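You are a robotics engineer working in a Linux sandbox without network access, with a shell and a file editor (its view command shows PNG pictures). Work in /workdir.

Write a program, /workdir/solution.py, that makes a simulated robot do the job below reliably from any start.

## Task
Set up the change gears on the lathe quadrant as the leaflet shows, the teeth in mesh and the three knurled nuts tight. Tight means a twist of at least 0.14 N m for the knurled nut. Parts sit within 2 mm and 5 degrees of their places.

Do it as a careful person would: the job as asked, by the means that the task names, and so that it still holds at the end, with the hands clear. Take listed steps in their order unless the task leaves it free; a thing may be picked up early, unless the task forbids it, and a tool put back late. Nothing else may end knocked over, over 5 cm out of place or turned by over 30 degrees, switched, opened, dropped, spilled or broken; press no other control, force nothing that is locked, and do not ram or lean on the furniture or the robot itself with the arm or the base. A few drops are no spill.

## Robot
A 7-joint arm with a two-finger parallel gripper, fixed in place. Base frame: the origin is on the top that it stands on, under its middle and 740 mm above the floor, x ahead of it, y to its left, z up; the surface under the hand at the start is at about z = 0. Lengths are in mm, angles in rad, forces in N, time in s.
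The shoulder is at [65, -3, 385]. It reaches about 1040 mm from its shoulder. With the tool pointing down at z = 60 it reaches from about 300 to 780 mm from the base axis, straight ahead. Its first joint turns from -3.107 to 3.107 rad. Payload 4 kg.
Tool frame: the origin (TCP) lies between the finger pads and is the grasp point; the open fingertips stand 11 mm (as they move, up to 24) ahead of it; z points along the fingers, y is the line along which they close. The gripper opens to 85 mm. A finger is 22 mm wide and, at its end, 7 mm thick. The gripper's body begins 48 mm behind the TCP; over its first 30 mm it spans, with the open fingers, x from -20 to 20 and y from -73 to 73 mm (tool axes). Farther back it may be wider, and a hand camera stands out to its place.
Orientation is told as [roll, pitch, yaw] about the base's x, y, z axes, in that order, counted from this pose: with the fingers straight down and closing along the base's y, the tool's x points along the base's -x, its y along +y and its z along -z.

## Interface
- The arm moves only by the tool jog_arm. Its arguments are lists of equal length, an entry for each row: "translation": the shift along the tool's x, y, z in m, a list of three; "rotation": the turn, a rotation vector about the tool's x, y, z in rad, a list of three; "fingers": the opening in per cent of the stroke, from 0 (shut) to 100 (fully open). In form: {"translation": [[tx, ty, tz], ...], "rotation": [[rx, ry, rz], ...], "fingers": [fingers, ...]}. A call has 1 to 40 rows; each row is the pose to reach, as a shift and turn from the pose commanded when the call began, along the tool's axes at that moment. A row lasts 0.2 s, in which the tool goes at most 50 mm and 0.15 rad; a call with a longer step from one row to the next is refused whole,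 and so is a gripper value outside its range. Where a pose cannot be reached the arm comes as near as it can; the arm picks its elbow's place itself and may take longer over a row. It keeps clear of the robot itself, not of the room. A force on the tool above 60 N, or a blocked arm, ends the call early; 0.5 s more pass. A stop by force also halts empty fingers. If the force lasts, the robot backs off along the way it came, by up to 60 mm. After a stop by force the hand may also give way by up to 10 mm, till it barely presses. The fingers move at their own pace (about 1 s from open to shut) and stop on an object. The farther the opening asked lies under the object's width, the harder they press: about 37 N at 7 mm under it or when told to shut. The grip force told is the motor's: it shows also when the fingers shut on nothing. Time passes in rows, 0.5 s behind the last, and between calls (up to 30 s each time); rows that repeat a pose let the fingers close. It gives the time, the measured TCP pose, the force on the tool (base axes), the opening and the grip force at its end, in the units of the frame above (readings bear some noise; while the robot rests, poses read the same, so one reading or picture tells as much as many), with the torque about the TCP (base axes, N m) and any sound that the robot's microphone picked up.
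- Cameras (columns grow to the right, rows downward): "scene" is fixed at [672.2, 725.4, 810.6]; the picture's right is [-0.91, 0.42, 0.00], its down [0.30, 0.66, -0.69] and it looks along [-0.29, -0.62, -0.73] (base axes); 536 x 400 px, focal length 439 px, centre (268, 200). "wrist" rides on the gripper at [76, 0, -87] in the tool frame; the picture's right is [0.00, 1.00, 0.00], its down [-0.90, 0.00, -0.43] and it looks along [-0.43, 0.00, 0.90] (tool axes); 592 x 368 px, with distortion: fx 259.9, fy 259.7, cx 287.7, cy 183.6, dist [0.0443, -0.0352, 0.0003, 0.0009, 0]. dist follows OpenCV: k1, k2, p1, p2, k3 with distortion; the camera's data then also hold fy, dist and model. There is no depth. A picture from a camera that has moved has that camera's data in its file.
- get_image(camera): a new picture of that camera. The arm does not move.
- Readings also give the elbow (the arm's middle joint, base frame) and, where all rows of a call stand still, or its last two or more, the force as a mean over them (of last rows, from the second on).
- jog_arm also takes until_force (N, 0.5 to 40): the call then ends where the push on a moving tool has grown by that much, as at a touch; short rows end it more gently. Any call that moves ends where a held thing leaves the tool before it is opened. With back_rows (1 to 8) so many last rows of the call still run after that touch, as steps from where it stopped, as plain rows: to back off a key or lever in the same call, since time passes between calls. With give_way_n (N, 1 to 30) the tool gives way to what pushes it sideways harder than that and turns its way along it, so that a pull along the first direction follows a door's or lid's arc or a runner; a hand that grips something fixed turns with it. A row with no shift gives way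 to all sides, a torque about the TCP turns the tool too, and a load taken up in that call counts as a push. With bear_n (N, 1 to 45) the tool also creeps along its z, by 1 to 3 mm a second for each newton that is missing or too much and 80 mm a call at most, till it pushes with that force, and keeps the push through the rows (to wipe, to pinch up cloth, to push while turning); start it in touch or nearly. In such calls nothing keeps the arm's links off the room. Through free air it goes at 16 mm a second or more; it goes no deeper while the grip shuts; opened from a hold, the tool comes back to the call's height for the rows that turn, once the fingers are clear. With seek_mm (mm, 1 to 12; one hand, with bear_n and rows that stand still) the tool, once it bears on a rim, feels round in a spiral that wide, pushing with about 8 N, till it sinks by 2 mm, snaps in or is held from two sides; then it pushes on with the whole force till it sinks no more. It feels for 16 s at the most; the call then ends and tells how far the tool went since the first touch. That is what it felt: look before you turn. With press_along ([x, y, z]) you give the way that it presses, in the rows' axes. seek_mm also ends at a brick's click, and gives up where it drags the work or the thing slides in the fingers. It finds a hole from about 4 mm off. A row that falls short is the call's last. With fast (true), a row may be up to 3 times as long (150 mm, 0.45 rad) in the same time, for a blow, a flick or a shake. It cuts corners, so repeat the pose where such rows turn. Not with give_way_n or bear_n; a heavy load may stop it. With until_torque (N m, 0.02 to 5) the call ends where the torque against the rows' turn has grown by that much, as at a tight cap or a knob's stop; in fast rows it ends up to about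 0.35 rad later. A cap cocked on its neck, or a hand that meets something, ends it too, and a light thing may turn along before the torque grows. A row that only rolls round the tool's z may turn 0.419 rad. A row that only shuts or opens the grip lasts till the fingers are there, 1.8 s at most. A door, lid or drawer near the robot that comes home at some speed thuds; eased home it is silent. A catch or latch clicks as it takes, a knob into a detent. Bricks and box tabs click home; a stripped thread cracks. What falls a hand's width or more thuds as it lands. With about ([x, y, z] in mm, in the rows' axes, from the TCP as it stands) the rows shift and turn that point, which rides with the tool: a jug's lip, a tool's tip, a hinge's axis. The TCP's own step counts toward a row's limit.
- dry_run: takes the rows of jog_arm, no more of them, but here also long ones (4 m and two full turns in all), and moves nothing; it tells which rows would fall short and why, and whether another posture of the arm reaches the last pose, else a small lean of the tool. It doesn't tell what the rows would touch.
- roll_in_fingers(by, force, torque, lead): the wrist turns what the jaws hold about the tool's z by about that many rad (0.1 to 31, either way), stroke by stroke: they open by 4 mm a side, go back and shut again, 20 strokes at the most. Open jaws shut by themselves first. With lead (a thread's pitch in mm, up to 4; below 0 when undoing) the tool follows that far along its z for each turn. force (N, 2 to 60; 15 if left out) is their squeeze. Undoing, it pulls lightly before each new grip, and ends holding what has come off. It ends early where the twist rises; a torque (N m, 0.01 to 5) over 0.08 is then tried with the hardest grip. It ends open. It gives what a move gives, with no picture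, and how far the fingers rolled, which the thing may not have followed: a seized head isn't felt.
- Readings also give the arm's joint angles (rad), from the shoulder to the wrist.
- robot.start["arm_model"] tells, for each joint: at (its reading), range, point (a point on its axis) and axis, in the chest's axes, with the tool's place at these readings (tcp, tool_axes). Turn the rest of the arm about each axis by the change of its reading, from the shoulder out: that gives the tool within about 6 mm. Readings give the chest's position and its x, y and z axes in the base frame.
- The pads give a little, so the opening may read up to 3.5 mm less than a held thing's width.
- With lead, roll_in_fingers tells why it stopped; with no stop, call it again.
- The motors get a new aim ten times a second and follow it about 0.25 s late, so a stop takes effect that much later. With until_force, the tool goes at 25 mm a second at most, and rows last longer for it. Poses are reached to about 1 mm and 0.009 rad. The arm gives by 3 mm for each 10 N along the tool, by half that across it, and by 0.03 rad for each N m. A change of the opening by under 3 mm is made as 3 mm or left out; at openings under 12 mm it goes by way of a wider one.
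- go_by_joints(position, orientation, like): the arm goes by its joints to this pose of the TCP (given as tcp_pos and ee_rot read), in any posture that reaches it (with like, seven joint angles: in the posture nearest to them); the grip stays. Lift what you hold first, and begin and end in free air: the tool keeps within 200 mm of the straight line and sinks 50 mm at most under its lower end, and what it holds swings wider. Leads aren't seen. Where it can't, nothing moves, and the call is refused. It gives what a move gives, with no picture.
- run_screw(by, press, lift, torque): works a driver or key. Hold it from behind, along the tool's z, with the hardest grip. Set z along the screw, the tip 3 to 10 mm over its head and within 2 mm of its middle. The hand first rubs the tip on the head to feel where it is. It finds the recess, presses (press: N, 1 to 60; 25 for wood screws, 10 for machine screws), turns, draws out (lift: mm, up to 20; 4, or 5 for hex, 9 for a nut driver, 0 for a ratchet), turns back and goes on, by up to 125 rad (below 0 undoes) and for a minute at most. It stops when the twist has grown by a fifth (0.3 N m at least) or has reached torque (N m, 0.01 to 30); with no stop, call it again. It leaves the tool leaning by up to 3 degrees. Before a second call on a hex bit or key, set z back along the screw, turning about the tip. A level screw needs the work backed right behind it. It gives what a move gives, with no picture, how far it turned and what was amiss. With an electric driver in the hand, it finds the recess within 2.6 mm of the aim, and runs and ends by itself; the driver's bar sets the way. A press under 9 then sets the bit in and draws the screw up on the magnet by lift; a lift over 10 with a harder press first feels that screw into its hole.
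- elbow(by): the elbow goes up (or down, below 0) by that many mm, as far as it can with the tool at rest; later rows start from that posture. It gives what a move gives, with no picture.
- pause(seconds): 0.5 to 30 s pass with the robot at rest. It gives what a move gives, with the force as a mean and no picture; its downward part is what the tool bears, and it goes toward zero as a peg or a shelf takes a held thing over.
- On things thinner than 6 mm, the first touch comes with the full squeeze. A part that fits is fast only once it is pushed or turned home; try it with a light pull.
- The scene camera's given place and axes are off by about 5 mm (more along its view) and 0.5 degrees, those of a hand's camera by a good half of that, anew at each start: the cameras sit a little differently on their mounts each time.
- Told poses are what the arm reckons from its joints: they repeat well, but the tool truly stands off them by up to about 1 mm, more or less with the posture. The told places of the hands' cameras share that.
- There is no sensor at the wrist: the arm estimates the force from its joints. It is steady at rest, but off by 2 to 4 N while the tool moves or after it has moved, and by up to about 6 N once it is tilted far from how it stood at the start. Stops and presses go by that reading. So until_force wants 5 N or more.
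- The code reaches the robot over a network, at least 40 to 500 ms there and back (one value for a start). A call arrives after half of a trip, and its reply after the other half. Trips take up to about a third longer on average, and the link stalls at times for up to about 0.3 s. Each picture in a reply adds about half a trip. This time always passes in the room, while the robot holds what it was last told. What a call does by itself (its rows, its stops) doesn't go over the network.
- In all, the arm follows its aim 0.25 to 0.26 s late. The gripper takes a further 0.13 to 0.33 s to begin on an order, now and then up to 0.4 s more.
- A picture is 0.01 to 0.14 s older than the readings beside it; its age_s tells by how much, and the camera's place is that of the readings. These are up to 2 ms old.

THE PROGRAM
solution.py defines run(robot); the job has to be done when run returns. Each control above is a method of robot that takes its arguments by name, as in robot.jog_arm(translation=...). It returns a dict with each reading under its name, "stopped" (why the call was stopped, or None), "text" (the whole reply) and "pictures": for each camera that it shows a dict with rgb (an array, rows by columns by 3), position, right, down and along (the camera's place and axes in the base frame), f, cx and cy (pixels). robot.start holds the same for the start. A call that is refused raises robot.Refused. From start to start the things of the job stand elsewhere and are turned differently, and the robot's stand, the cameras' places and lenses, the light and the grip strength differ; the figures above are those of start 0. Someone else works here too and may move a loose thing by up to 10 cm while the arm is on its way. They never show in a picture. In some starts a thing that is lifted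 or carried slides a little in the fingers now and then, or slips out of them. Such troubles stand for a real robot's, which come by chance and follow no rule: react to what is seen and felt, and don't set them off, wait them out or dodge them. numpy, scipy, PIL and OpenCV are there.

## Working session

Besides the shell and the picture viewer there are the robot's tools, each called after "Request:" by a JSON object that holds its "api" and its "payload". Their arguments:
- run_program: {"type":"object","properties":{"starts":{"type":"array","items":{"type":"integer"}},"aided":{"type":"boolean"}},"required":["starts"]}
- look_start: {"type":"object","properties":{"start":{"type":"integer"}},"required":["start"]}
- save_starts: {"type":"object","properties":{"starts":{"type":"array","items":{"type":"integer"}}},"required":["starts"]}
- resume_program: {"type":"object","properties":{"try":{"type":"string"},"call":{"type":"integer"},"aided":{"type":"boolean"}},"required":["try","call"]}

Start 0 reads:
t: 0.0
tcp_pos: [252.1, 418.3, 311.7]
ee_rot: [0.0, 0.0, 0.0]
force: [0.0, 0.0, 0.0]
wrist_torque: [0.0, 0.0, 0.0]
finger_gap: 85.2
finger_force: 0.1
joint angles: [1.075, 0.449, -0.093, 1.599, 0.045, 1.098, 1.963]
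elbow: [151.1, 157.0, 764.0]
chest position: [-0.0, 0.2, 384.8]
chest axes: [[1.0, 0.0, 0.0], [0.0, 1.0, 0.0], [0.0, 0.0, 1.0]]
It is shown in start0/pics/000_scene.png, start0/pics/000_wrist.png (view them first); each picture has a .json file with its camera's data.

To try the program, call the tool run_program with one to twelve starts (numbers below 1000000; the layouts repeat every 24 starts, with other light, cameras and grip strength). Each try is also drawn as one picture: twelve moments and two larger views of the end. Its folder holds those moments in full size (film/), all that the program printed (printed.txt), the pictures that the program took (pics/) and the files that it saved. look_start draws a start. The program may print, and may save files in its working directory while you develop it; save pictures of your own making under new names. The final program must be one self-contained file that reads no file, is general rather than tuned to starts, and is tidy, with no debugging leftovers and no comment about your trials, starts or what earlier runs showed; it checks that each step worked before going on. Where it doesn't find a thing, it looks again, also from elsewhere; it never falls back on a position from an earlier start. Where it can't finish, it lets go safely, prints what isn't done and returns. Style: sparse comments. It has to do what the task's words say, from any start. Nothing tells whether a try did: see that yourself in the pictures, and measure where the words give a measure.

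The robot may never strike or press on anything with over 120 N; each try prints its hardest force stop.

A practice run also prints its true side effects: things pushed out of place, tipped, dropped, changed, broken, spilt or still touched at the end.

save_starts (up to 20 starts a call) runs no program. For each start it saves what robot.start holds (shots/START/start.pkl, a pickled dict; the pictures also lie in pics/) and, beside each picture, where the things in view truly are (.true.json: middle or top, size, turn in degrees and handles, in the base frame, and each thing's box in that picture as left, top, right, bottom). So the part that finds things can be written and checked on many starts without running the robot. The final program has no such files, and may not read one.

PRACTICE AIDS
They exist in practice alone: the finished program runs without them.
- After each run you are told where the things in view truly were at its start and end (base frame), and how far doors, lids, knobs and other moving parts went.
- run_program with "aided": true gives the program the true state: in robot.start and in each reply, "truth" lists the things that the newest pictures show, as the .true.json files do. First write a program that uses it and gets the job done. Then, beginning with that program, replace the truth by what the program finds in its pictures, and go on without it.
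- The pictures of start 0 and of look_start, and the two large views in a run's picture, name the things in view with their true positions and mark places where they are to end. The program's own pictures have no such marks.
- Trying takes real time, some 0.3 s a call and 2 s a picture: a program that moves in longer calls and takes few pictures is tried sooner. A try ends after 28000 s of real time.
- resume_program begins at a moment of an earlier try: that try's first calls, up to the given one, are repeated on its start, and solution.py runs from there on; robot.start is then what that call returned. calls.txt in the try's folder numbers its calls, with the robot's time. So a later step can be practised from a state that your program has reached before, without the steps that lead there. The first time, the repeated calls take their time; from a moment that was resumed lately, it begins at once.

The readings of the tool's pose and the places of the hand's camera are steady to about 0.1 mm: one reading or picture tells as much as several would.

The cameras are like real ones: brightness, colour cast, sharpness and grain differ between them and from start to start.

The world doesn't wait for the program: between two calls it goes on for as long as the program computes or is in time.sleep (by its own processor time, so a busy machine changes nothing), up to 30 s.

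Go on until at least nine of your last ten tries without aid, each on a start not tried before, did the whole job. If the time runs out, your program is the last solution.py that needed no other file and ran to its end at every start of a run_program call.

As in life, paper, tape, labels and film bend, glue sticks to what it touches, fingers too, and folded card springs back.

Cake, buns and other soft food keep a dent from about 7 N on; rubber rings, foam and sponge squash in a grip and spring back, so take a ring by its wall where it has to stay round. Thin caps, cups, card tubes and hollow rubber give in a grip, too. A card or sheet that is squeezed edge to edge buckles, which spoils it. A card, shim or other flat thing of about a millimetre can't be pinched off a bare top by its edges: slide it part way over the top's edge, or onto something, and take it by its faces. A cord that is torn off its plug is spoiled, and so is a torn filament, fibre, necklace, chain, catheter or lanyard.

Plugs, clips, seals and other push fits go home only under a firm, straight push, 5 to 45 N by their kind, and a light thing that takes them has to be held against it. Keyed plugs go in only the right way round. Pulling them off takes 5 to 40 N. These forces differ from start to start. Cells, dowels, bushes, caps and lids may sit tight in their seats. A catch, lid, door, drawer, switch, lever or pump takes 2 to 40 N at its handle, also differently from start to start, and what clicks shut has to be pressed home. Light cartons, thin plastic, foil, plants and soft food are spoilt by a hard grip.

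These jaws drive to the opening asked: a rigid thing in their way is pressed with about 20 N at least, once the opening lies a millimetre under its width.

```bash
cd /workdir; ls -laR . | head -50; cat start0/pics/*.json; nproc; python3 -c "import cv2, scipy, numpy, sys; print(cv2.__version__, scipy.__version__, numpy.__version__, sys.version)"
```

```text
.:
total 16
drwxr-xr-x  4 agent agent 4096 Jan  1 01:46 .
drwxr-xr-x 22 root  root  4096 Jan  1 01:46 ..
drwxr-xr-x  2 agent agent 4096 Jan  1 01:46 pics
drwxr-xr-x  3 agent agent 4096 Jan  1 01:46 start0

./pics:
total 8
drwxr-xr-x 2 agent agent 4096 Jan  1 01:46 .
drwxr-xr-x 4 agent agent 4096 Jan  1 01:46 ..

./start0:
total 12
drwxr-xr-x 3 agent agent 4096 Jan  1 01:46 .
drwxr-xr-x 4 agent agent 4096 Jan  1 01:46 ..
drwxr-xr-x 2 agent agent 4096 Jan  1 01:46 pics

./start0/pics:
total 652
drwxr-xr-x 2 agent agent   4096 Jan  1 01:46 .
drwxr-xr-x 3 agent agent   4096 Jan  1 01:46 ..
-rw-r--r-- 1 agent agent    194 Jan  1  1970 000_scene.json
-rw-r--r-- 1 agent agent 366133 Jan  1  1970 000_scene.png
-rw-r--r-- 1 agent agent    267 Jan  1  1970 000_wrist.json
-rw-r--r-- 1 agent agent 279368 Jan  1  1970 000_wrist.png
{"position": [672.2, 725.4, 810.6], "right": [-0.9082, 0.4184, 0.0], "down": [0.3048, 0.6617, -0.685], "along": [-0.2866, -0.6221, -0.7286], "f": 439.4, "cx": 268.0, "cy": 200.0, "age_s": 0.015}{"position": [175.8, 416.6, 397.6], "right": [-0.0017, 1.0, -0.0], "down": [0.9026, 0.0015, 0.4305], "along": [0.4306, 0.0007, -0.9026], "f": 259.9, "cx": 287.7, "cy": 183.6, "fy": 259.7, "dist": [0.0443, -0.0352, 0.0003, 0.0009, 0], "model": "radial", "age_s": 0.03}2
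4.12.0 1.16.1 2.3.5 3.13.15 (main, Aug  5 2026, 12:25:43) [GCC 15.3.0]
```

View /workdir/start0/pics/000_scene.png

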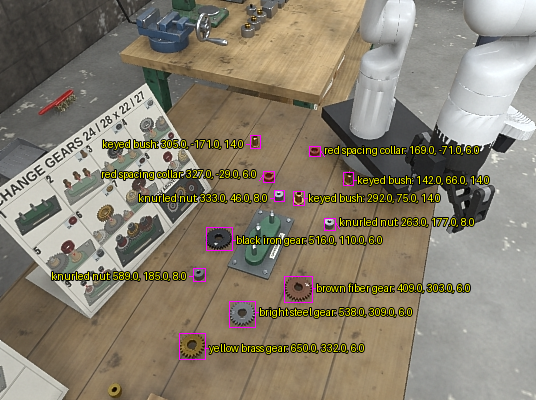

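View /workdir/start0/pics/000_wrist.png

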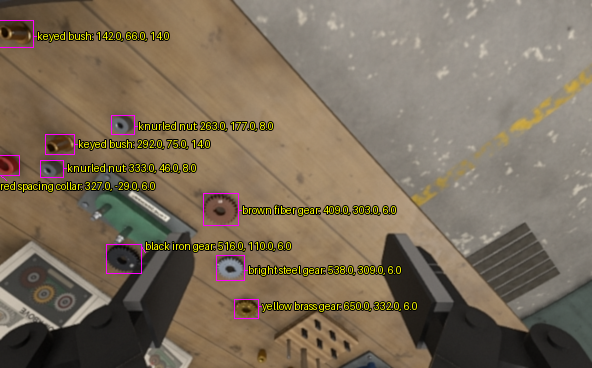

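Request:
{"api": "save_starts", "payload": {"starts": [0,1,2,3,4,5,6,7,8,9,10,11,12,13,14,15,16,17,18,19]}}

```text
shots/0: start.pkl, pics/000_scene.true.json, pics/000_wrist.true.json
shots/1: start.pkl, pics/000_scene.true.json, pics/000_wrist.true.json
shots/2: start.pkl, pics/000_scene.true.json, pics/000_wrist.true.json
shots/3: start.pkl, pics/000_scene.true.json, pics/000_wrist.true.json
shots/4: start.pkl, pics/000_scene.true.json, pics/000_wrist.true.json
shots/5: start.pkl, pics/000_scene.true.json, pics/000_wrist.true.json
shots/6: start.pkl, pics/000_scene.true.json, pics/000_wrist.true.json
shots/7: start.pkl, pics/000_scene.true.json, pics/000_wrist.true.json
shots/8: start.pkl, pics/000_scene.true.json, pics/000_wrist.true.json
shots/9: start.pkl, pics/000_scene.true.json, pics/000_wrist.true.json
shots/10: start.pkl, pics/000_scene.true.json, pics/000_wrist.true.json
shots/11: start.pkl, pics/000_scene.true.json, pics/000_wrist.true.json
shots/12: start.pkl, pics/000_scene.true.json, pics/000_wrist.true.json
shots/13: start.pkl, pics/000_scene.true.json, pics/000_wrist.true.json
shots/14: start.pkl, pics/000_scene.true.json, pics/000_wrist.true.json
shots/15: start.pkl, pics/000_scene.true.json, pics/000_wrist.true.json
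shots/16: start.pkl, pics/000_scene.true.json, pics/000_wrist.true.json
shots/17: start.pkl, pics/000_scene.true.json, pics/000_wrist.true.json
shots/18: start.pkl, pics/000_scene.true.json, pics/000_wrist.true.json
shots/19: start.pkl, pics/000_scene.true.json, pics/000_wrist.true.json
```

Request:
{"api": "look_start", "payload": {"start": 1}}

```text
t: 0.0
tcp_pos: [-155.8, 432.7, 334.4]
ee_rot: [0.0, 0.0, 0.0]
force: [0.0, 0.0, 0.0]
wrist_torque: [0.0, 0.0, 0.0]
finger_gap: 85.2
finger_force: 0.1
joint angles: [1.676, 0.539, -0.574, 1.461, 0.3, 1.229, 0.855]
elbow: [43.9, 213.1, 747.9]
chest position: [-0.1, -0.2, 384.7]
chest axes: [[1.0, 0.0004, 0.0], [-0.0004, 1.0, 0.0], [0.0, 0.0, 1.0]]
pictures: runs/002_start1/pics/000_scene.png, runs/002_start1/pics/000_wrist.png
```

```bash
cd /workdir; ls shots/0 shots/0/pics; cat shots/0/pics/000_scene.true.json; echo; python3 -c "
import pickle
d=pickle.load(open('shots/0/start.pkl','rb'))
for k,v in d.items():
    if k=='pictures':
        for c,p in v.items(): print(c,{a:(b if a!='rgb' else b.shape) for a,b in p.items()})
    else: print(k,':',v)
"
```

```text
shots/0:
pics
start.pkl

shots/0/pics:
000_scene.json
000_scene.png
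000_scene.true.json
000_wrist.json
000_wrist.png
000_wrist.true.json
{"time_s": 0.0, "things": [{"name": "keyed bush", "centre": [305.0, -171.0, 14.0], "size": [28.0, 28.0, 28.0], "yaw": 86.0, "tilt": 0, "foot_top_z": [0.0, 28.0], "box": [250, 135, 260, 148]}, {"name": "keyed bush", "centre": [142.0, 66.0, 14.0], "size": [28.0, 28.0, 28.0], "yaw": 84.0, "tilt": 0, "foot_top_z": [0.0, 28.0], "box": [343, 172, 353, 185]}, {"name": "keyed bush", "centre": [292.0, 75.0, 14.0], "size": [28.0, 28.0, 28.0], "yaw": 106.0, "tilt": 0, "foot_top_z": [0.0, 28.0], "box": [293, 191, 304, 205]}, {"name": "bright steel gear", "centre": [538.0, 309.0, 6.0], "size": [52.0, 52.0, 12.0], "yaw": 65.0, "tilt": 0, "foot_top_z": [0.0, 12.0], "box": [229, 301, 255, 327]}, {"name": "black iron gear", "centre": [516.0, 110.0, 6.0], "size": [60.0, 60.0, 12.0], "yaw": 140.0, "tilt": 0, "foot_top_z": [0.0, 12.0], "box": [206, 227, 232, 250]}, {"name": "yellow brass gear", "centre": [650.0, 332.0, 6.0], "size": [48.0, 48.0, 12.0], "yaw": 89.0, "tilt": 0, "foot_top_z": [0.0, 12.0], "box": [179, 333, 205, 359]}, {"name": "brown fiber gear", "centre": [409.0, 303.0, 6.0], "size": [58.0, 58.0, 12.0], "yaw": -96.0, "tilt": 0, "foot_top_z": [0.0, 12.0], "box": [284, 276, 312, 302]}, {"name": "red spacing collar", "centre": [327.0, -29.0, 6.0], "size": [29.0, 29.0, 12.0], "yaw": 177.0, "tilt": 0, "foot_top_z": [0.0, 12.0], "box": [263, 171, 274, 182]}, {"name": "red spacing collar", "centre": [169.0, -71.0, 6.0], "size": [29.0, 29.0, 12.0], "yaw": 76.0, "tilt": 0, "foot_top_z": [0.0, 12.0], "box": [309, 146, 320, 156]}, {"name": "knurled nut", "centre": [589.0, 185.0, 8.0], "size": [24.0, 23.0, 16.0], "yaw": 123.0, "tilt": 0, "foot_top_z": [0.0, 16.0], "box": [193, 268, 205, 281]}, {"name": "knurled nut", "centre":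 [263.0, 177.0, 8.0], "size": [24.0, 23.0, 16.0], "yaw": -133.0, "tilt": 0, "foot_top_z": [0.0, 16.0], "box": [324, 218, 335, 230]}, {"name": "knurled nut", "centre": [333.0, 46.0, 8.0], "size": [24.0, 23.0, 16.0], "yaw": 20.0, "tilt": 0, "foot_top_z": [0.0, 16.0], "box": [274, 190, 284, 201]}]}
stopped : None
text : t: 0.0
tcp_pos: [252.1, 418.3, 311.7]
ee_rot: [0.0, 0.0, 0.0]
force: [0.0, 0.0, 0.0]
wrist_torque: [0.0, 0.0, 0.0]
finger_gap: 85.2
finger_force: 0.1
joint angles: [1.075, 0.449, -0.093, 1.599, 0.045, 1.098, 1.963]
elbow: [151.1, 157.0, 764.0]
chest position: [-0.0, 0.2, 384.8]
chest axes: [[1.0, 0.0, 0.0], [0.0, 1.0, 0.0], [0.0, 0.0, 1.0]]
t : 0.0
tcp_pos : [252.1, 418.3, 311.7]
ee_rot : [0.0, 0.0, 0.0]
force : [0.0, 0.0, 0.0]
wrist_torque : [0.0, 0.0, 0.0]
finger_gap : 85.2
finger_force : 0.1
joint angles : [1.075, 0.449, -0.093, 1.599, 0.045, 1.098, 1.963]
elbow : [151.1, 157.0, 764.0]
chest position : [-0.0, 0.2, 384.8]
chest axes : [[1.0, 0.0, 0.0], [0.0, 1.0, 0.0], [0.0, 0.0, 1.0]]
scene {'position': array([672.2, 725.4, 810.6]), 'right': array([-0.9082,  0.4184,  0.    ]), 'down': array([ 0.3048,  0.6617, -0.685 ]), 'along': array([-0.2866, -0.6221, -0.7286]), 'f': 439.4, 'cx': 268.0, 'cy': 200.0, 'age_s': 0.015, 'rgb': (400, 536, 3)}
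wrist {'position': array([175.8, 416.6, 397.6]), 'right': array([-0.0017,  1.    , -0.    ]), 'down': array([0.9026, 0.0015, 0.4305]), 'along': array([ 4.306e-01,  7.000e-04, -9.026e-01]), 'f': 259.9, 'cx': 287.7, 'cy': 183.6, 'fy': 259.7, 'dist': array([ 0.0443, -0.0352,  0.0003,  0.0009,  0.    ]), 'model': 'radial', 'age_s': 0.03, 'rgb': (368, 592, 3)}
arm_model : {'at': [1.0746, 0.44785, -0.09303, 1.59872, 0.0459, 1.09729, 1.9628], 'range': [[-3.05433, 3.05433], [-2.19911, 2.19911], [-3.05433, 3.05433], [0.03491, 2.53073], [-3.05433, 3.05433], [-2.04204, 2.04204], [-3.05433, 3.05433]], 'point': [[60.0, 0.0, -128.3], [64.7, -2.6, 0.0], [113.7, 74.5, 189.7], [151.3, 157.2, 379.6], [216.2, 331.2, 284.7], [252.1, 418.4, 236.4], [252.0, 418.3, 68.9]], 'axis': [[0.0, 0.0, 1.0], [-0.8794, 0.4762, 0.0], [-0.2062, -0.3808, -0.9014], [-0.9154, 0.4005, 0.0402], [-0.3397, -0.8224, 0.4563], [-0.9244, 0.3815, -0.0007], [-0.0005, 0.0005, 1.0]], 'slides': [False, False, False, False, False, False, False], 'tcp': [252.1, 418.3, -73.1], 'tool_axes': [[-1.0, -0.0006, -0.0005], [-0.0006, 1.0, -0.0005], [0.0005, -0.0005, -1.0]]}
```

View /workdir/runs/002_start1/pics/000_scene.png

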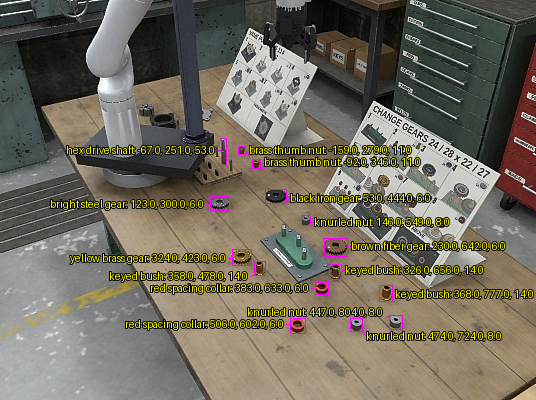

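Request:
{"api": "save_starts", "payload": {"starts": [20,21,22,23,24,25,26,27,28,29,30,31,32,33,34,35,36,37,38,39]}}

```text
shots/20: start.pkl, pics/000_scene.true.json, pics/000_wrist.true.json
shots/21: start.pkl, pics/000_scene.true.json, pics/000_wrist.true.json
shots/22: start.pkl, pics/000_scene.true.json, pics/000_wrist.true.json
shots/23: start.pkl, pics/000_scene.true.json, pics/000_wrist.true.json
shots/24: start.pkl, pics/000_scene.true.json, pics/000_wrist.true.json
shots/25: start.pkl, pics/000_scene.true.json, pics/000_wrist.true.json
shots/26: start.pkl, pics/000_scene.true.json, pics/000_wrist.true.json
shots/27: start.pkl, pics/000_scene.true.json, pics/000_wrist.true.json
shots/28: start.pkl, pics/000_scene.true.json, pics/000_wrist.true.json
shots/29: start.pkl, pics/000_scene.true.json, pics/000_wrist.true.json
shots/30: start.pkl, pics/000_scene.true.json, pics/000_wrist.true.json
shots/31: start.pkl, pics/000_scene.true.json, pics/000_wrist.true.json
shots/32: start.pkl, pics/000_scene.true.json, pics/000_wrist.true.json
shots/33: start.pkl, pics/000_scene.true.json, pics/000_wrist.true.json
shots/34: start.pkl, pics/000_scene.true.json, pics/000_wrist.true.json
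shots/35: start.pkl, pics/000_scene.true.json, pics/000_wrist.true.json
shots/36: start.pkl, pics/000_scene.true.json, pics/000_wrist.true.json
shots/37: start.pkl, pics/000_scene.true.json, pics/000_wrist.true.json
shots/38: start.pkl, pics/000_scene.true.json, pics/000_wrist.true.json
shots/39: start.pkl, pics/000_scene.true.json, pics/000_wrist.true.json
```

```bash
cd /workdir; mkdir -p v; cat > mont.py <<'E'
import pickle, numpy as np, cv2
for g in range(4):
    ims=[]
    for s in range(g*6,g*6+6):
        d=pickle.load(open(f'shots/{s}/start.pkl','rb'))
        im=d['pictures']['scene']['rgb'][:,:,::-1].copy()
        im=cv2.resize(im,(670,500),interpolation=cv2.INTER_CUBIC)
        cv2.putText(im,str(s),(5,25),0,0.9,(0,255,255),2)
        ims.append(im)
    cv2.imwrite(f'v/m{g}.png',np.vstack([np.hstack(ims[:3]),np.hstack(ims[3:])]))
E
python3 mont.py
python3 - <<'E'
import json,pickle
for s in range(26):
    d=pickle.load(open(f'/workdir/shots/{s}/start.pkl','rb'))
    t=json.load(open(f'/workdir/shots/{s}/pics/000_scene.true.json'))['things']
    print(s,d['tcp_pos'],d['ee_rot'],d['pictures']['scene']['position'],d['pictures']['scene']['f'],d['pictures']['wrist']['f'])
    print('   ',[(x['name'][:12],[int(c) for c in x['centre']],int(x['size'][0])) for x in t])
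E
```

```text
0 [252.1, 418.3, 311.7] [0.0, 0.0, 0.0] [672.2 725.4 810.6] 439.4 259.9
    [('keyed bush', [305, -171, 14], 28), ('keyed bush', [142, 66, 14], 28), ('keyed bush', [292, 75, 14], 28), ('bright steel', [538, 309, 6], 52), ('black iron g', [516, 110, 6], 60), ('yellow brass', [650, 332, 6], 48), ('brown fiber ', [409, 303, 6], 58), ('red spacing ', [327, -29, 6], 29), ('red spacing ', [169, -71, 6], 29), ('knurled nut', [589, 185, 8], 24), ('knurled nut', [263, 177, 8], 24), ('knurled nut', [333, 46, 8], 24)]
1 [-155.8, 432.7, 334.4] [0.0, 0.0, 0.0] [1293.3  741.3  909.7] 549.5 259.9
    [('keyed bush', [326, 656, 14], 28), ('keyed bush', [368, 777, 14], 28), ('keyed bush', [358, 478, 14], 28), ('bright steel', [123, 300, 6], 52), ('black iron g', [53, 444, 6], 60), ('yellow brass', [324, 423, 6], 48), ('brown fiber ', [230, 642, 6], 58), ('red spacing ', [383, 633, 6], 29), ('red spacing ', [506, 602, 6], 29), ('knurled nut', [146, 549, 8], 24), ('knurled nut', [474, 724, 8], 24), ('knurled nut', [447, 804, 8], 24), ('brass thumb ', [-92, 346, 11], 22), ('hex drive sh', [-67, 251, 53], 15), ('brass thumb ', [-159, 279, 11], 22), ('pump dowel', [-33, 285, 29], 8)]
2 [537.6, -84.3, 330.7] [0.0, 0.0, 0.0] [1571.6 -284.1 1261.2] 549.5 259.9
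    [('keyed bush', [649, 410, 14], 28), ('keyed bush', [361, 130, 14], 28), ('keyed bush', [435, 324, 14], 28), ('bright steel', [231, 317, 6], 52), ('black iron g', [567, 112, 6], 60), ('yellow brass', [219, 230, 6], 48), ('brown fiber ', [420, 36, 6], 58), ('red spacing ', [562, 265, 6], 29), ('red spacing ', [561, 402, 6], 29), ('knurled nut', [619, 299, 8], 24), ('knurled nut', [475, 410, 8], 24), ('knurled nut', [688, 231, 8], 24)]
3 [213.6, 415.7, 328.7] [0.002, -0.002, 0.002] [1203.1  785.2  883.1] 549.5 259.9
    [('keyed bush', [114, 575, 14], 28), ('keyed bush', [466, 514, 14], 28), ('keyed bush', [390, 483, 14], 28), ('bright steel', [-1, 495, 6], 52), ('black iron g', [285, 389, 6], 60), ('yellow brass', [59, 321, 6], 48), ('brown fiber ', [123, 420, 6], 58), ('red spacing ', [456, 808, 6], 29), ('red spacing ', [411, 617, 6], 29), ('knurled nut', [326, 623, 8], 24), ('knurled nut', [200, 620, 8], 24), ('knurled nut', [520, 725, 8], 24), ('pump dowel', [-69, 250, 29], 8)]
4 [443.6, 313.5, 312.6] [0.0, 0.0, 0.0] [1164.6  -60.5  635.6] 518.6 259.9
    [('keyed bush', [412, 311, 14], 28), ('keyed bush', [620, 277, 14], 28), ('keyed bush', [555, 308, 14], 28), ('bright steel', [259, 193, 6], 52), ('black iron g', [374, 0, 6], 60), ('yellow brass', [441, 147, 6], 48), ('brown fiber ', [309, 362, 6], 58), ('red spacing ', [358, 207, 6], 29), ('red spacing ', [691, 231, 6], 29), ('knurled nut', [813, 344, 8], 24), ('knurled nut', [516, 76, 8], 24), ('knurled nut', [605, 164, 8], 24), ('change gear ', [544, 567, 133], 420)]
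5 [450.1, 304.7, 350.7] [0.002, 0.0, 0.0] [1164.4  -88.9  619.3] 453.1 259.9
    [('keyed bush', [824, 281, 14], 28), ('keyed bush', [616, 343, 14], 28), ('keyed bush', [449, 132, 14], 28), ('bright steel', [393, 366, 6], 52), ('black iron g', [415, 228, 6], 60), ('yellow brass', [197, 97, 6], 48), ('brown fiber ', [254, 190, 6], 58), ('red spacing ', [700, 277, 6], 29), ('red spacing ', [801, 123, 6], 29), ('knurled nut', [526, 351, 8], 24), ('knurled nut', [525, 113, 8], 24), ('knurled nut', [710, 123, 8], 24), ('change gear ', [429, 546, 133], 420)]
6 [358.9, -289.4, 330.8] [0.0, 0.0, 0.002] [  765.4 -1136.8   898.7] 549.5 259.9
    [('keyed bush', [814, -288, 14], 28), ('keyed bush', [444, -394, 14], 28), ('keyed bush', [631, -307, 14], 28), ('bright steel', [614, -161, 6], 52), ('black iron g', [382, -195, 6], 60), ('yellow brass', [415, 82, 6], 48), ('brown fiber ', [293, -64, 6], 58), ('red spacing ', [555, -266, 6], 29), ('red spacing ', [518, 15, 6], 29), ('knurled nut', [395, -32, 8], 24), ('knurled nut', [596, -80, 8], 24), ('knurled nut', [416, -278, 8], 24)]
7 [223.9, 457.7, 284.4] [0.002, 0.0, 0.0] [1052.6  -92.5  904.9] 453.7 259.9
    [('keyed bush', [717, 55, 14], 28), ('keyed bush', [842, 337, 14], 28), ('keyed bush', [715, 134, 14], 28), ('bright steel', [349, 246, 6], 52), ('black iron g', [466, 347, 6], 60), ('yellow brass', [271, 238, 6], 48), ('brown fiber ', [550, 160, 6], 58), ('red spacing ', [772, 88, 6], 29), ('red spacing ', [746, 203, 6], 29), ('knurled nut', [671, 371, 8], 24), ('knurled nut', [691, 231, 8], 24), ('knurled nut', [826, 382, 8], 24), ('brass thumb ', [130, 360, 11], 22), ('change gear ', [460, 548, 133], 420), ('pump dowel', [128, 275, 29], 8), ('hex drive sh', [80, 275, 53], 15)]
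8 [449.2, 297.5, 308.0] [0.0, 0.0, -0.002] [1443.7 -246.6  877.6] 549.5 259.9
    [('keyed bush', [644, 230, 14], 28), ('keyed bush', [493, 365, 14], 28), ('keyed bush', [803, 56, 14], 28), ('bright steel', [245, 197, 6], 52), ('black iron g', [346, 355, 6], 60), ('yellow brass', [526, 161, 6], 48), ('brown fiber ', [226, 445, 6], 58), ('red spacing ', [740, 254, 6], 29), ('red spacing ', [777, 394, 6], 29), ('knurled nut', [424, 409, 8], 24), ('knurled nut', [589, 220, 8], 24), ('knurled nut', [711, 29, 8], 24), ('change gear ', [564, 558, 133], 420)]
9 [176.8, 430.8, 327.0] [0.0, 0.0, 0.0] [1279.3 -385.2  940.8] 549.5 259.9
    [('keyed bush', [566, 138, 14], 28), ('keyed bush', [710, 25, 14], 28), ('keyed bush', [738, 533, 14], 28), ('bright steel', [640, 368, 6], 52), ('black iron g', [304, 231, 6], 60), ('yellow brass', [297, 42, 6], 48), ('brown fiber ', [405, 314, 6], 58), ('red spacing ', [382, 139, 6], 29), ('red spacing ', [693, 280, 6], 29), ('knurled nut', [773, 325, 8], 24), ('knurled nut', [691, 76, 8], 24), ('knurled nut', [856, 350, 8], 24), ('brass thumb ', [130, 360, 11], 22), ('hex drive sh', [80, 275, 53], 15), ('pump dowel', [128, 275, 29], 8), ('brass thumb ', [35, 360, 11], 22)]
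10 [483.7, 246.6, 371.7] [0.0, 0.0, 0.002] [1057.7 -200.8  763. ] 531.2 259.9
    [('keyed bush', [531, 113, 14], 28), ('keyed bush', [436, 389, 14], 28), ('keyed bush', [670, 121, 14], 28), ('bright steel', [278, 214, 6], 52), ('black iron g', [376, 180, 6], 60), ('yellow brass', [584, 349, 6], 48), ('brown fiber ', [689, 311, 6], 58), ('red spacing ', [835, 262, 6], 29), ('red spacing ', [745, 405, 6], 29), ('knurled nut', [760, 241, 8], 24), ('knurled nut', [608, 87, 8], 24), ('knurled nut', [757, 180, 8], 24), ('change gear ', [469, 552, 133], 420)]
11 [242.8, 486.5, 307.5] [0.0, 0.0, 0.0] [ 996.8 -266.4  832. ] 413.5 259.9
    [('keyed bush', [698, 325, 14], 28), ('keyed bush', [780, 383, 14], 28), ('keyed bush', [521, 134, 14], 28), ('bright steel', [471, 334, 6], 52), ('black iron g', [326, 316, 6], 60), ('yellow brass', [329, 403, 6], 48), ('brown fiber ', [454, 127, 6], 58), ('red spacing ', [720, 231, 6], 29), ('red spacing ', [614, 123, 6], 29), ('knurled nut', [386, 387, 8], 24), ('knurled nut', [828, 47, 8], 24), ('knurled nut', [849, 363, 8], 24), ('brass thumb ', [130, 360, 11], 22), ('pump dowel', [128, 275, 29], 8), ('hex drive sh', [80, 275, 53], 15), ('brass thumb ', [35, 360, 11], 22)]
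12 [323.1, 375.8, 341.1] [0.002, 0.0, 0.0] [1156.1  -36.8  843.2] 446.0 259.9
    [('keyed bush', [341, 240, 14], 28), ('keyed bush', [664, 105, 14], 28), ('keyed bush', [712, 78, 14], 28), ('bright steel', [537, 126, 6], 52), ('black iron g', [394, 311, 6], 60), ('yellow brass', [360, 104, 6], 48), ('brown fiber ', [201, 386, 6], 58), ('red spacing ', [422, 419, 6], 29), ('red spacing ', [776, 406, 6], 29), ('knurled nut', [597, 316, 8], 24), ('knurled nut', [568, 404, 8], 24), ('knurled nut', [874, 222, 8], 24), ('brass thumb ', [130, 360, 11], 22), ('change gear ', [553, 556, 133], 420), ('hex drive sh', [80, 275, 53], 15), ('vane holder', [80, 235, 7], 140)]
13 [211.1, 408.2, 364.6] [-0.002, -0.002, 0.001] [874.3 625.4 833.5] 471.3 259.9
    [('keyed bush', [208, 422, 14], 28), ('keyed bush', [529, 302, 14], 28), ('keyed bush', [158, 293, 14], 28), ('bright steel', [558, 413, 6], 52), ('black iron g', [668, 378, 6], 60), ('yellow brass', [432, 237, 6], 48), ('brown fiber ', [344, 390, 6], 58), ('red spacing ', [177, 210, 6], 29), ('red spacing ', [68, 279, 6], 29), ('knurled nut', [598, 281, 8], 24), ('knurled nut', [544, 241, 8], 24), ('knurled nut', [320, 224, 8], 24)]
14 [484.3, 245.8, 371.4] [-0.002, 0.002, 0.002] [1042.6  643.8  609.8] 472.7 259.9
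    [('keyed bush', [495, 556, 14], 28), ('keyed bush', [381, 699, 14], 28), ('keyed bush', [426, 797, 14], 28), ('bright steel', [133, 613, 6], 52), ('black iron g', [109, 378, 6], 60), ('yellow brass', [341, 403, 6], 48), ('brown fiber ', [244, 663, 6], 58), ('red spacing ', [381, 549, 6], 29), ('red spacing ', [419, 448, 6], 29), ('knurled nut', [370, 614, 8], 24), ('knurled nut', [521, 694, 8], 24), ('knurled nut', [575, 669, 8], 24)]
15 [398.0, 143.4, 338.7] [0.0, 0.0, -0.002] [1587.3  -19.1  891.6] 549.5 259.9
    [('keyed bush', [594, 97, 14], 28), ('keyed bush', [691, 318, 14], 28), ('keyed bush', [754, 119, 14], 28), ('bright steel', [439, 272, 6], 52), ('black iron g', [383, 101, 6], 60), ('yellow brass', [701, 218, 6], 48), ('brown fiber ', [268, 285, 6], 58), ('red spacing ', [930, 301, 6], 29), ('red spacing ', [649, 391, 6], 29), ('knurled nut', [532, 150, 8], 24), ('knurled nut', [529, 336, 8], 24), ('knurled nut', [793, 246, 8], 24), ('pump dowel', [178, 275, 29], 8), ('hex drive sh', [130, 275, 53], 15), ('vane holder', [130, 235, 7], 140), ('brass thumb ', [180, 360, 11], 22)]
16 [143.4, 409.4, 321.1] [-0.002, 0.002, 0.0] [1096.4   11.1  910. ] 357.4 259.9
    [('keyed bush', [672, 353, 14], 28), ('keyed bush', [861, 266, 14], 28), ('keyed bush', [967, 247, 14], 28), ('bright steel', [497, 388, 6], 52), ('black iron g', [393, 114, 6], 60), ('yellow brass', [493, 127, 6], 48), ('brown fiber ', [359, 344, 6], 58), ('red spacing ', [738, 179, 6], 29), ('red spacing ', [652, 119, 6], 29), ('knurled nut', [598, 386, 8], 24), ('knurled nut', [687, 50, 8], 24), ('knurled nut', [717, 260, 8], 24), ('hex drive sh', [130, 275, 53], 15), ('brass thumb ', [180, 360, 11], 22), ('brass thumb ', [85, 360, 11], 22), ('pump dowel', [178, 275, 29], 8)]
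17 [465.5, -190.8, 365.6] [0.0, 0.0, 0.0] [ 771.5 -667.7  751.2] 440.9 259.9
    [('keyed bush', [622, -180, 14], 28), ('keyed bush', [645, -121, 14], 28), ('keyed bush', [687, -161, 14], 28), ('bright steel', [343, 207, 6], 52), ('black iron g', [296, -127, 6], 60), ('yellow brass', [373, 11, 6], 48), ('brown fiber ', [467, 75, 6], 58), ('red spacing ', [523, -94, 6], 29), ('red spacing ', [458, -417, 6], 29), ('knurled nut', [738, -222, 8], 24), ('knurled nut', [385, -69, 8], 24), ('knurled nut', [527, 25, 8], 24)]
18 [346.9, 418.5, 319.8] [0.0, 0.0, 0.0] [553.5 678.  760.5] 455.1 259.9
    [('keyed bush', [243, -166, 14], 28), ('keyed bush', [523, 63, 14], 28), ('keyed bush', [412, 203, 14], 28), ('bright steel', [674, 155, 6], 52), ('black iron g', [427, -81, 6], 60), ('yellow brass', [479, 316, 6], 48), ('brown fiber ', [569, 210, 6], 58), ('red spacing ', [349, -264, 6], 29), ('red spacing ', [147, -37, 6], 29), ('knurled nut', [339, -75, 8], 24), ('knurled nut', [204, -95, 8], 24), ('knurled nut', [503, -42, 8], 24), ('carbon vane', [680, 412, 18], 15)]
19 [446.1, 292.5, 320.8] [0.0, 0.0, 0.0] [1146.5  335.2  948.2] 549.5 259.9
    [('keyed bush', [77, 456, 14], 28), ('keyed bush', [157, 440, 14], 28), ('keyed bush', [402, 420, 14], 28), ('bright steel', [101, 384, 6], 52), ('black iron g', [363, 291, 6], 60), ('yellow brass', [-53, 404, 6], 48), ('brown fiber ', [236, 396, 6], 58), ('red spacing ', [305, 619, 6], 29), ('red spacing ', [279, 458, 6], 29), ('knurled nut', [400, 642, 8], 24), ('knurled nut', [388, 492, 8], 24), ('knurled nut', [191, 554, 8], 24)]
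20 [414.4, 143.0, 363.4] [0.0, -0.003, 0.0] [1040.6 -332.5  645.9] 466.2 259.9
    [('keyed bush', [363, 355, 14], 28), ('keyed bush', [658, 238, 14], 28), ('keyed bush', [631, 412, 14], 28), ('bright steel', [384, 145, 6], 52), ('black iron g', [498, 143, 6], 60), ('yellow brass', [260, 152, 6], 48), ('brown fiber ', [545, 317, 6], 58), ('red spacing ', [433, 366, 6], 29), ('red spacing ', [798, 201, 6], 29), ('knurled nut', [894, 254, 8], 24), ('knurled nut', [734, 47, 8], 24), ('knurled nut', [744, 242, 8], 24)]
21 [292.7, 457.8, 315.9] [0.0, 0.0, -0.002] [-272.9  889.7 1107.8] 549.5 259.9
    [('keyed bush', [364, 202, 14], 28), ('keyed bush', [145, 276, 14], 28), ('keyed bush', [194, -5, 14], 28), ('bright steel', [223, 596, 6], 52), ('black iron g', [154, 457, 6], 60), ('yellow brass', [270, 482, 6], 48), ('brown fiber ', [342, 570, 6], 58), ('red spacing ', [320, 30, 6], 29), ('red spacing ', [296, 253, 6], 29), ('knurled nut', [356, 377, 8], 24), ('knurled nut', [396, 492, 8], 24), ('knurled nut', [296, 108, 8], 24), ('change gear ', [553, 261, 133], 420), ('pump dowel', [275, 772, 29], 8), ('carbon vane', [227, 772, 18], 15), ('brass thumb ', [360, 770, 11], 22)]
22 [404.7, 351.9, 362.3] [0.0, -0.002, 0.0] [1118.8 -198.6 1106.6] 549.5 259.9
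    [('keyed bush', [581, 209, 14], 28), ('keyed bush', [314, 357, 14], 28), ('keyed bush', [693, 429, 14], 28), ('bright steel', [257, 244, 6], 52), ('black iron g', [408, 73, 6], 60), ('yellow brass', [309, 114, 6], 48), ('brown fiber ', [522, 377, 6], 58), ('red spacing ', [775, 137, 6], 29), ('red spacing ', [636, 226, 6], 29), ('knurled nut', [623, 402, 8], 24), ('knurled nut', [689, 127, 8], 24), ('knurled nut', [481, 52, 8], 24), ('change gear ', [412, 554, 133], 420)]
23 [529.1, 130.9, 283.2] [0.0, 0.0, 0.0] [1149.6  -57.4  831.1] 463.1 259.9
    [('keyed bush', [404, 203, 14], 28), ('keyed bush', [742, 94, 14], 28), ('keyed bush', [794, 286, 14], 28), ('bright steel', [338, 294, 6], 52), ('black iron g', [603, 134, 6], 60), ('yellow brass', [515, 364, 6], 48), ('brown fiber ', [386, 20, 6], 58), ('red spacing ', [523, 156, 6], 29), ('red spacing ', [683, 347, 6], 29), ('knurled nut', [883, 202, 8], 24), ('knurled nut', [681, 268, 8], 24), ('knurled nut', [608, 310, 8], 24)]
24 [225.3, 415.9, 285.0] [0.0, -0.002, 0.004] [629.7 757.3 801.4] 451.1 259.9
    [('keyed bush', [305, -171, 14], 28), ('keyed bush', [142, 66, 14], 28), ('keyed bush', [292, 75, 14], 28), ('bright steel', [538, 309, 6], 52), ('black iron g', [516, 110, 6], 60), ('yellow brass', [650, 332, 6], 48), ('brown fiber ', [409, 303, 6], 58), ('red spacing ', [327, -29, 6], 29), ('red spacing ', [169, -71, 6], 29), ('knurled nut', [589, 185, 8], 24), ('knurled nut', [263, 177, 8], 24), ('knurled nut', [333, 46, 8], 24)]
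25 [170.0, 495.1, 265.2] [0.0, 0.0, 0.0] [1043.3  544.6  606.9] 512.8 259.9
    [('keyed bush', [326, 656, 14], 28), ('keyed bush', [368, 777, 14], 28), ('keyed bush', [358, 478, 14], 28), ('bright steel', [123, 300, 6], 52), ('black iron g', [53, 444, 6], 60), ('yellow brass', [324, 423, 6], 48), ('brown fiber ', [230, 642, 6], 58), ('red spacing ', [383, 633, 6], 29), ('red spacing ', [506, 602, 6], 29), ('knurled nut', [146, 549, 8], 24), ('knurled nut', [474, 724, 8], 24), ('knurled nut', [447, 804, 8], 24), ('change gear ', [105, 790, 133], 420), ('pump dowel', [-33, 285, 29], 8), ('carbon vane', [1, 251, 18], 15), ('brass thumb ', [-92, 346, 11], 22)]
```

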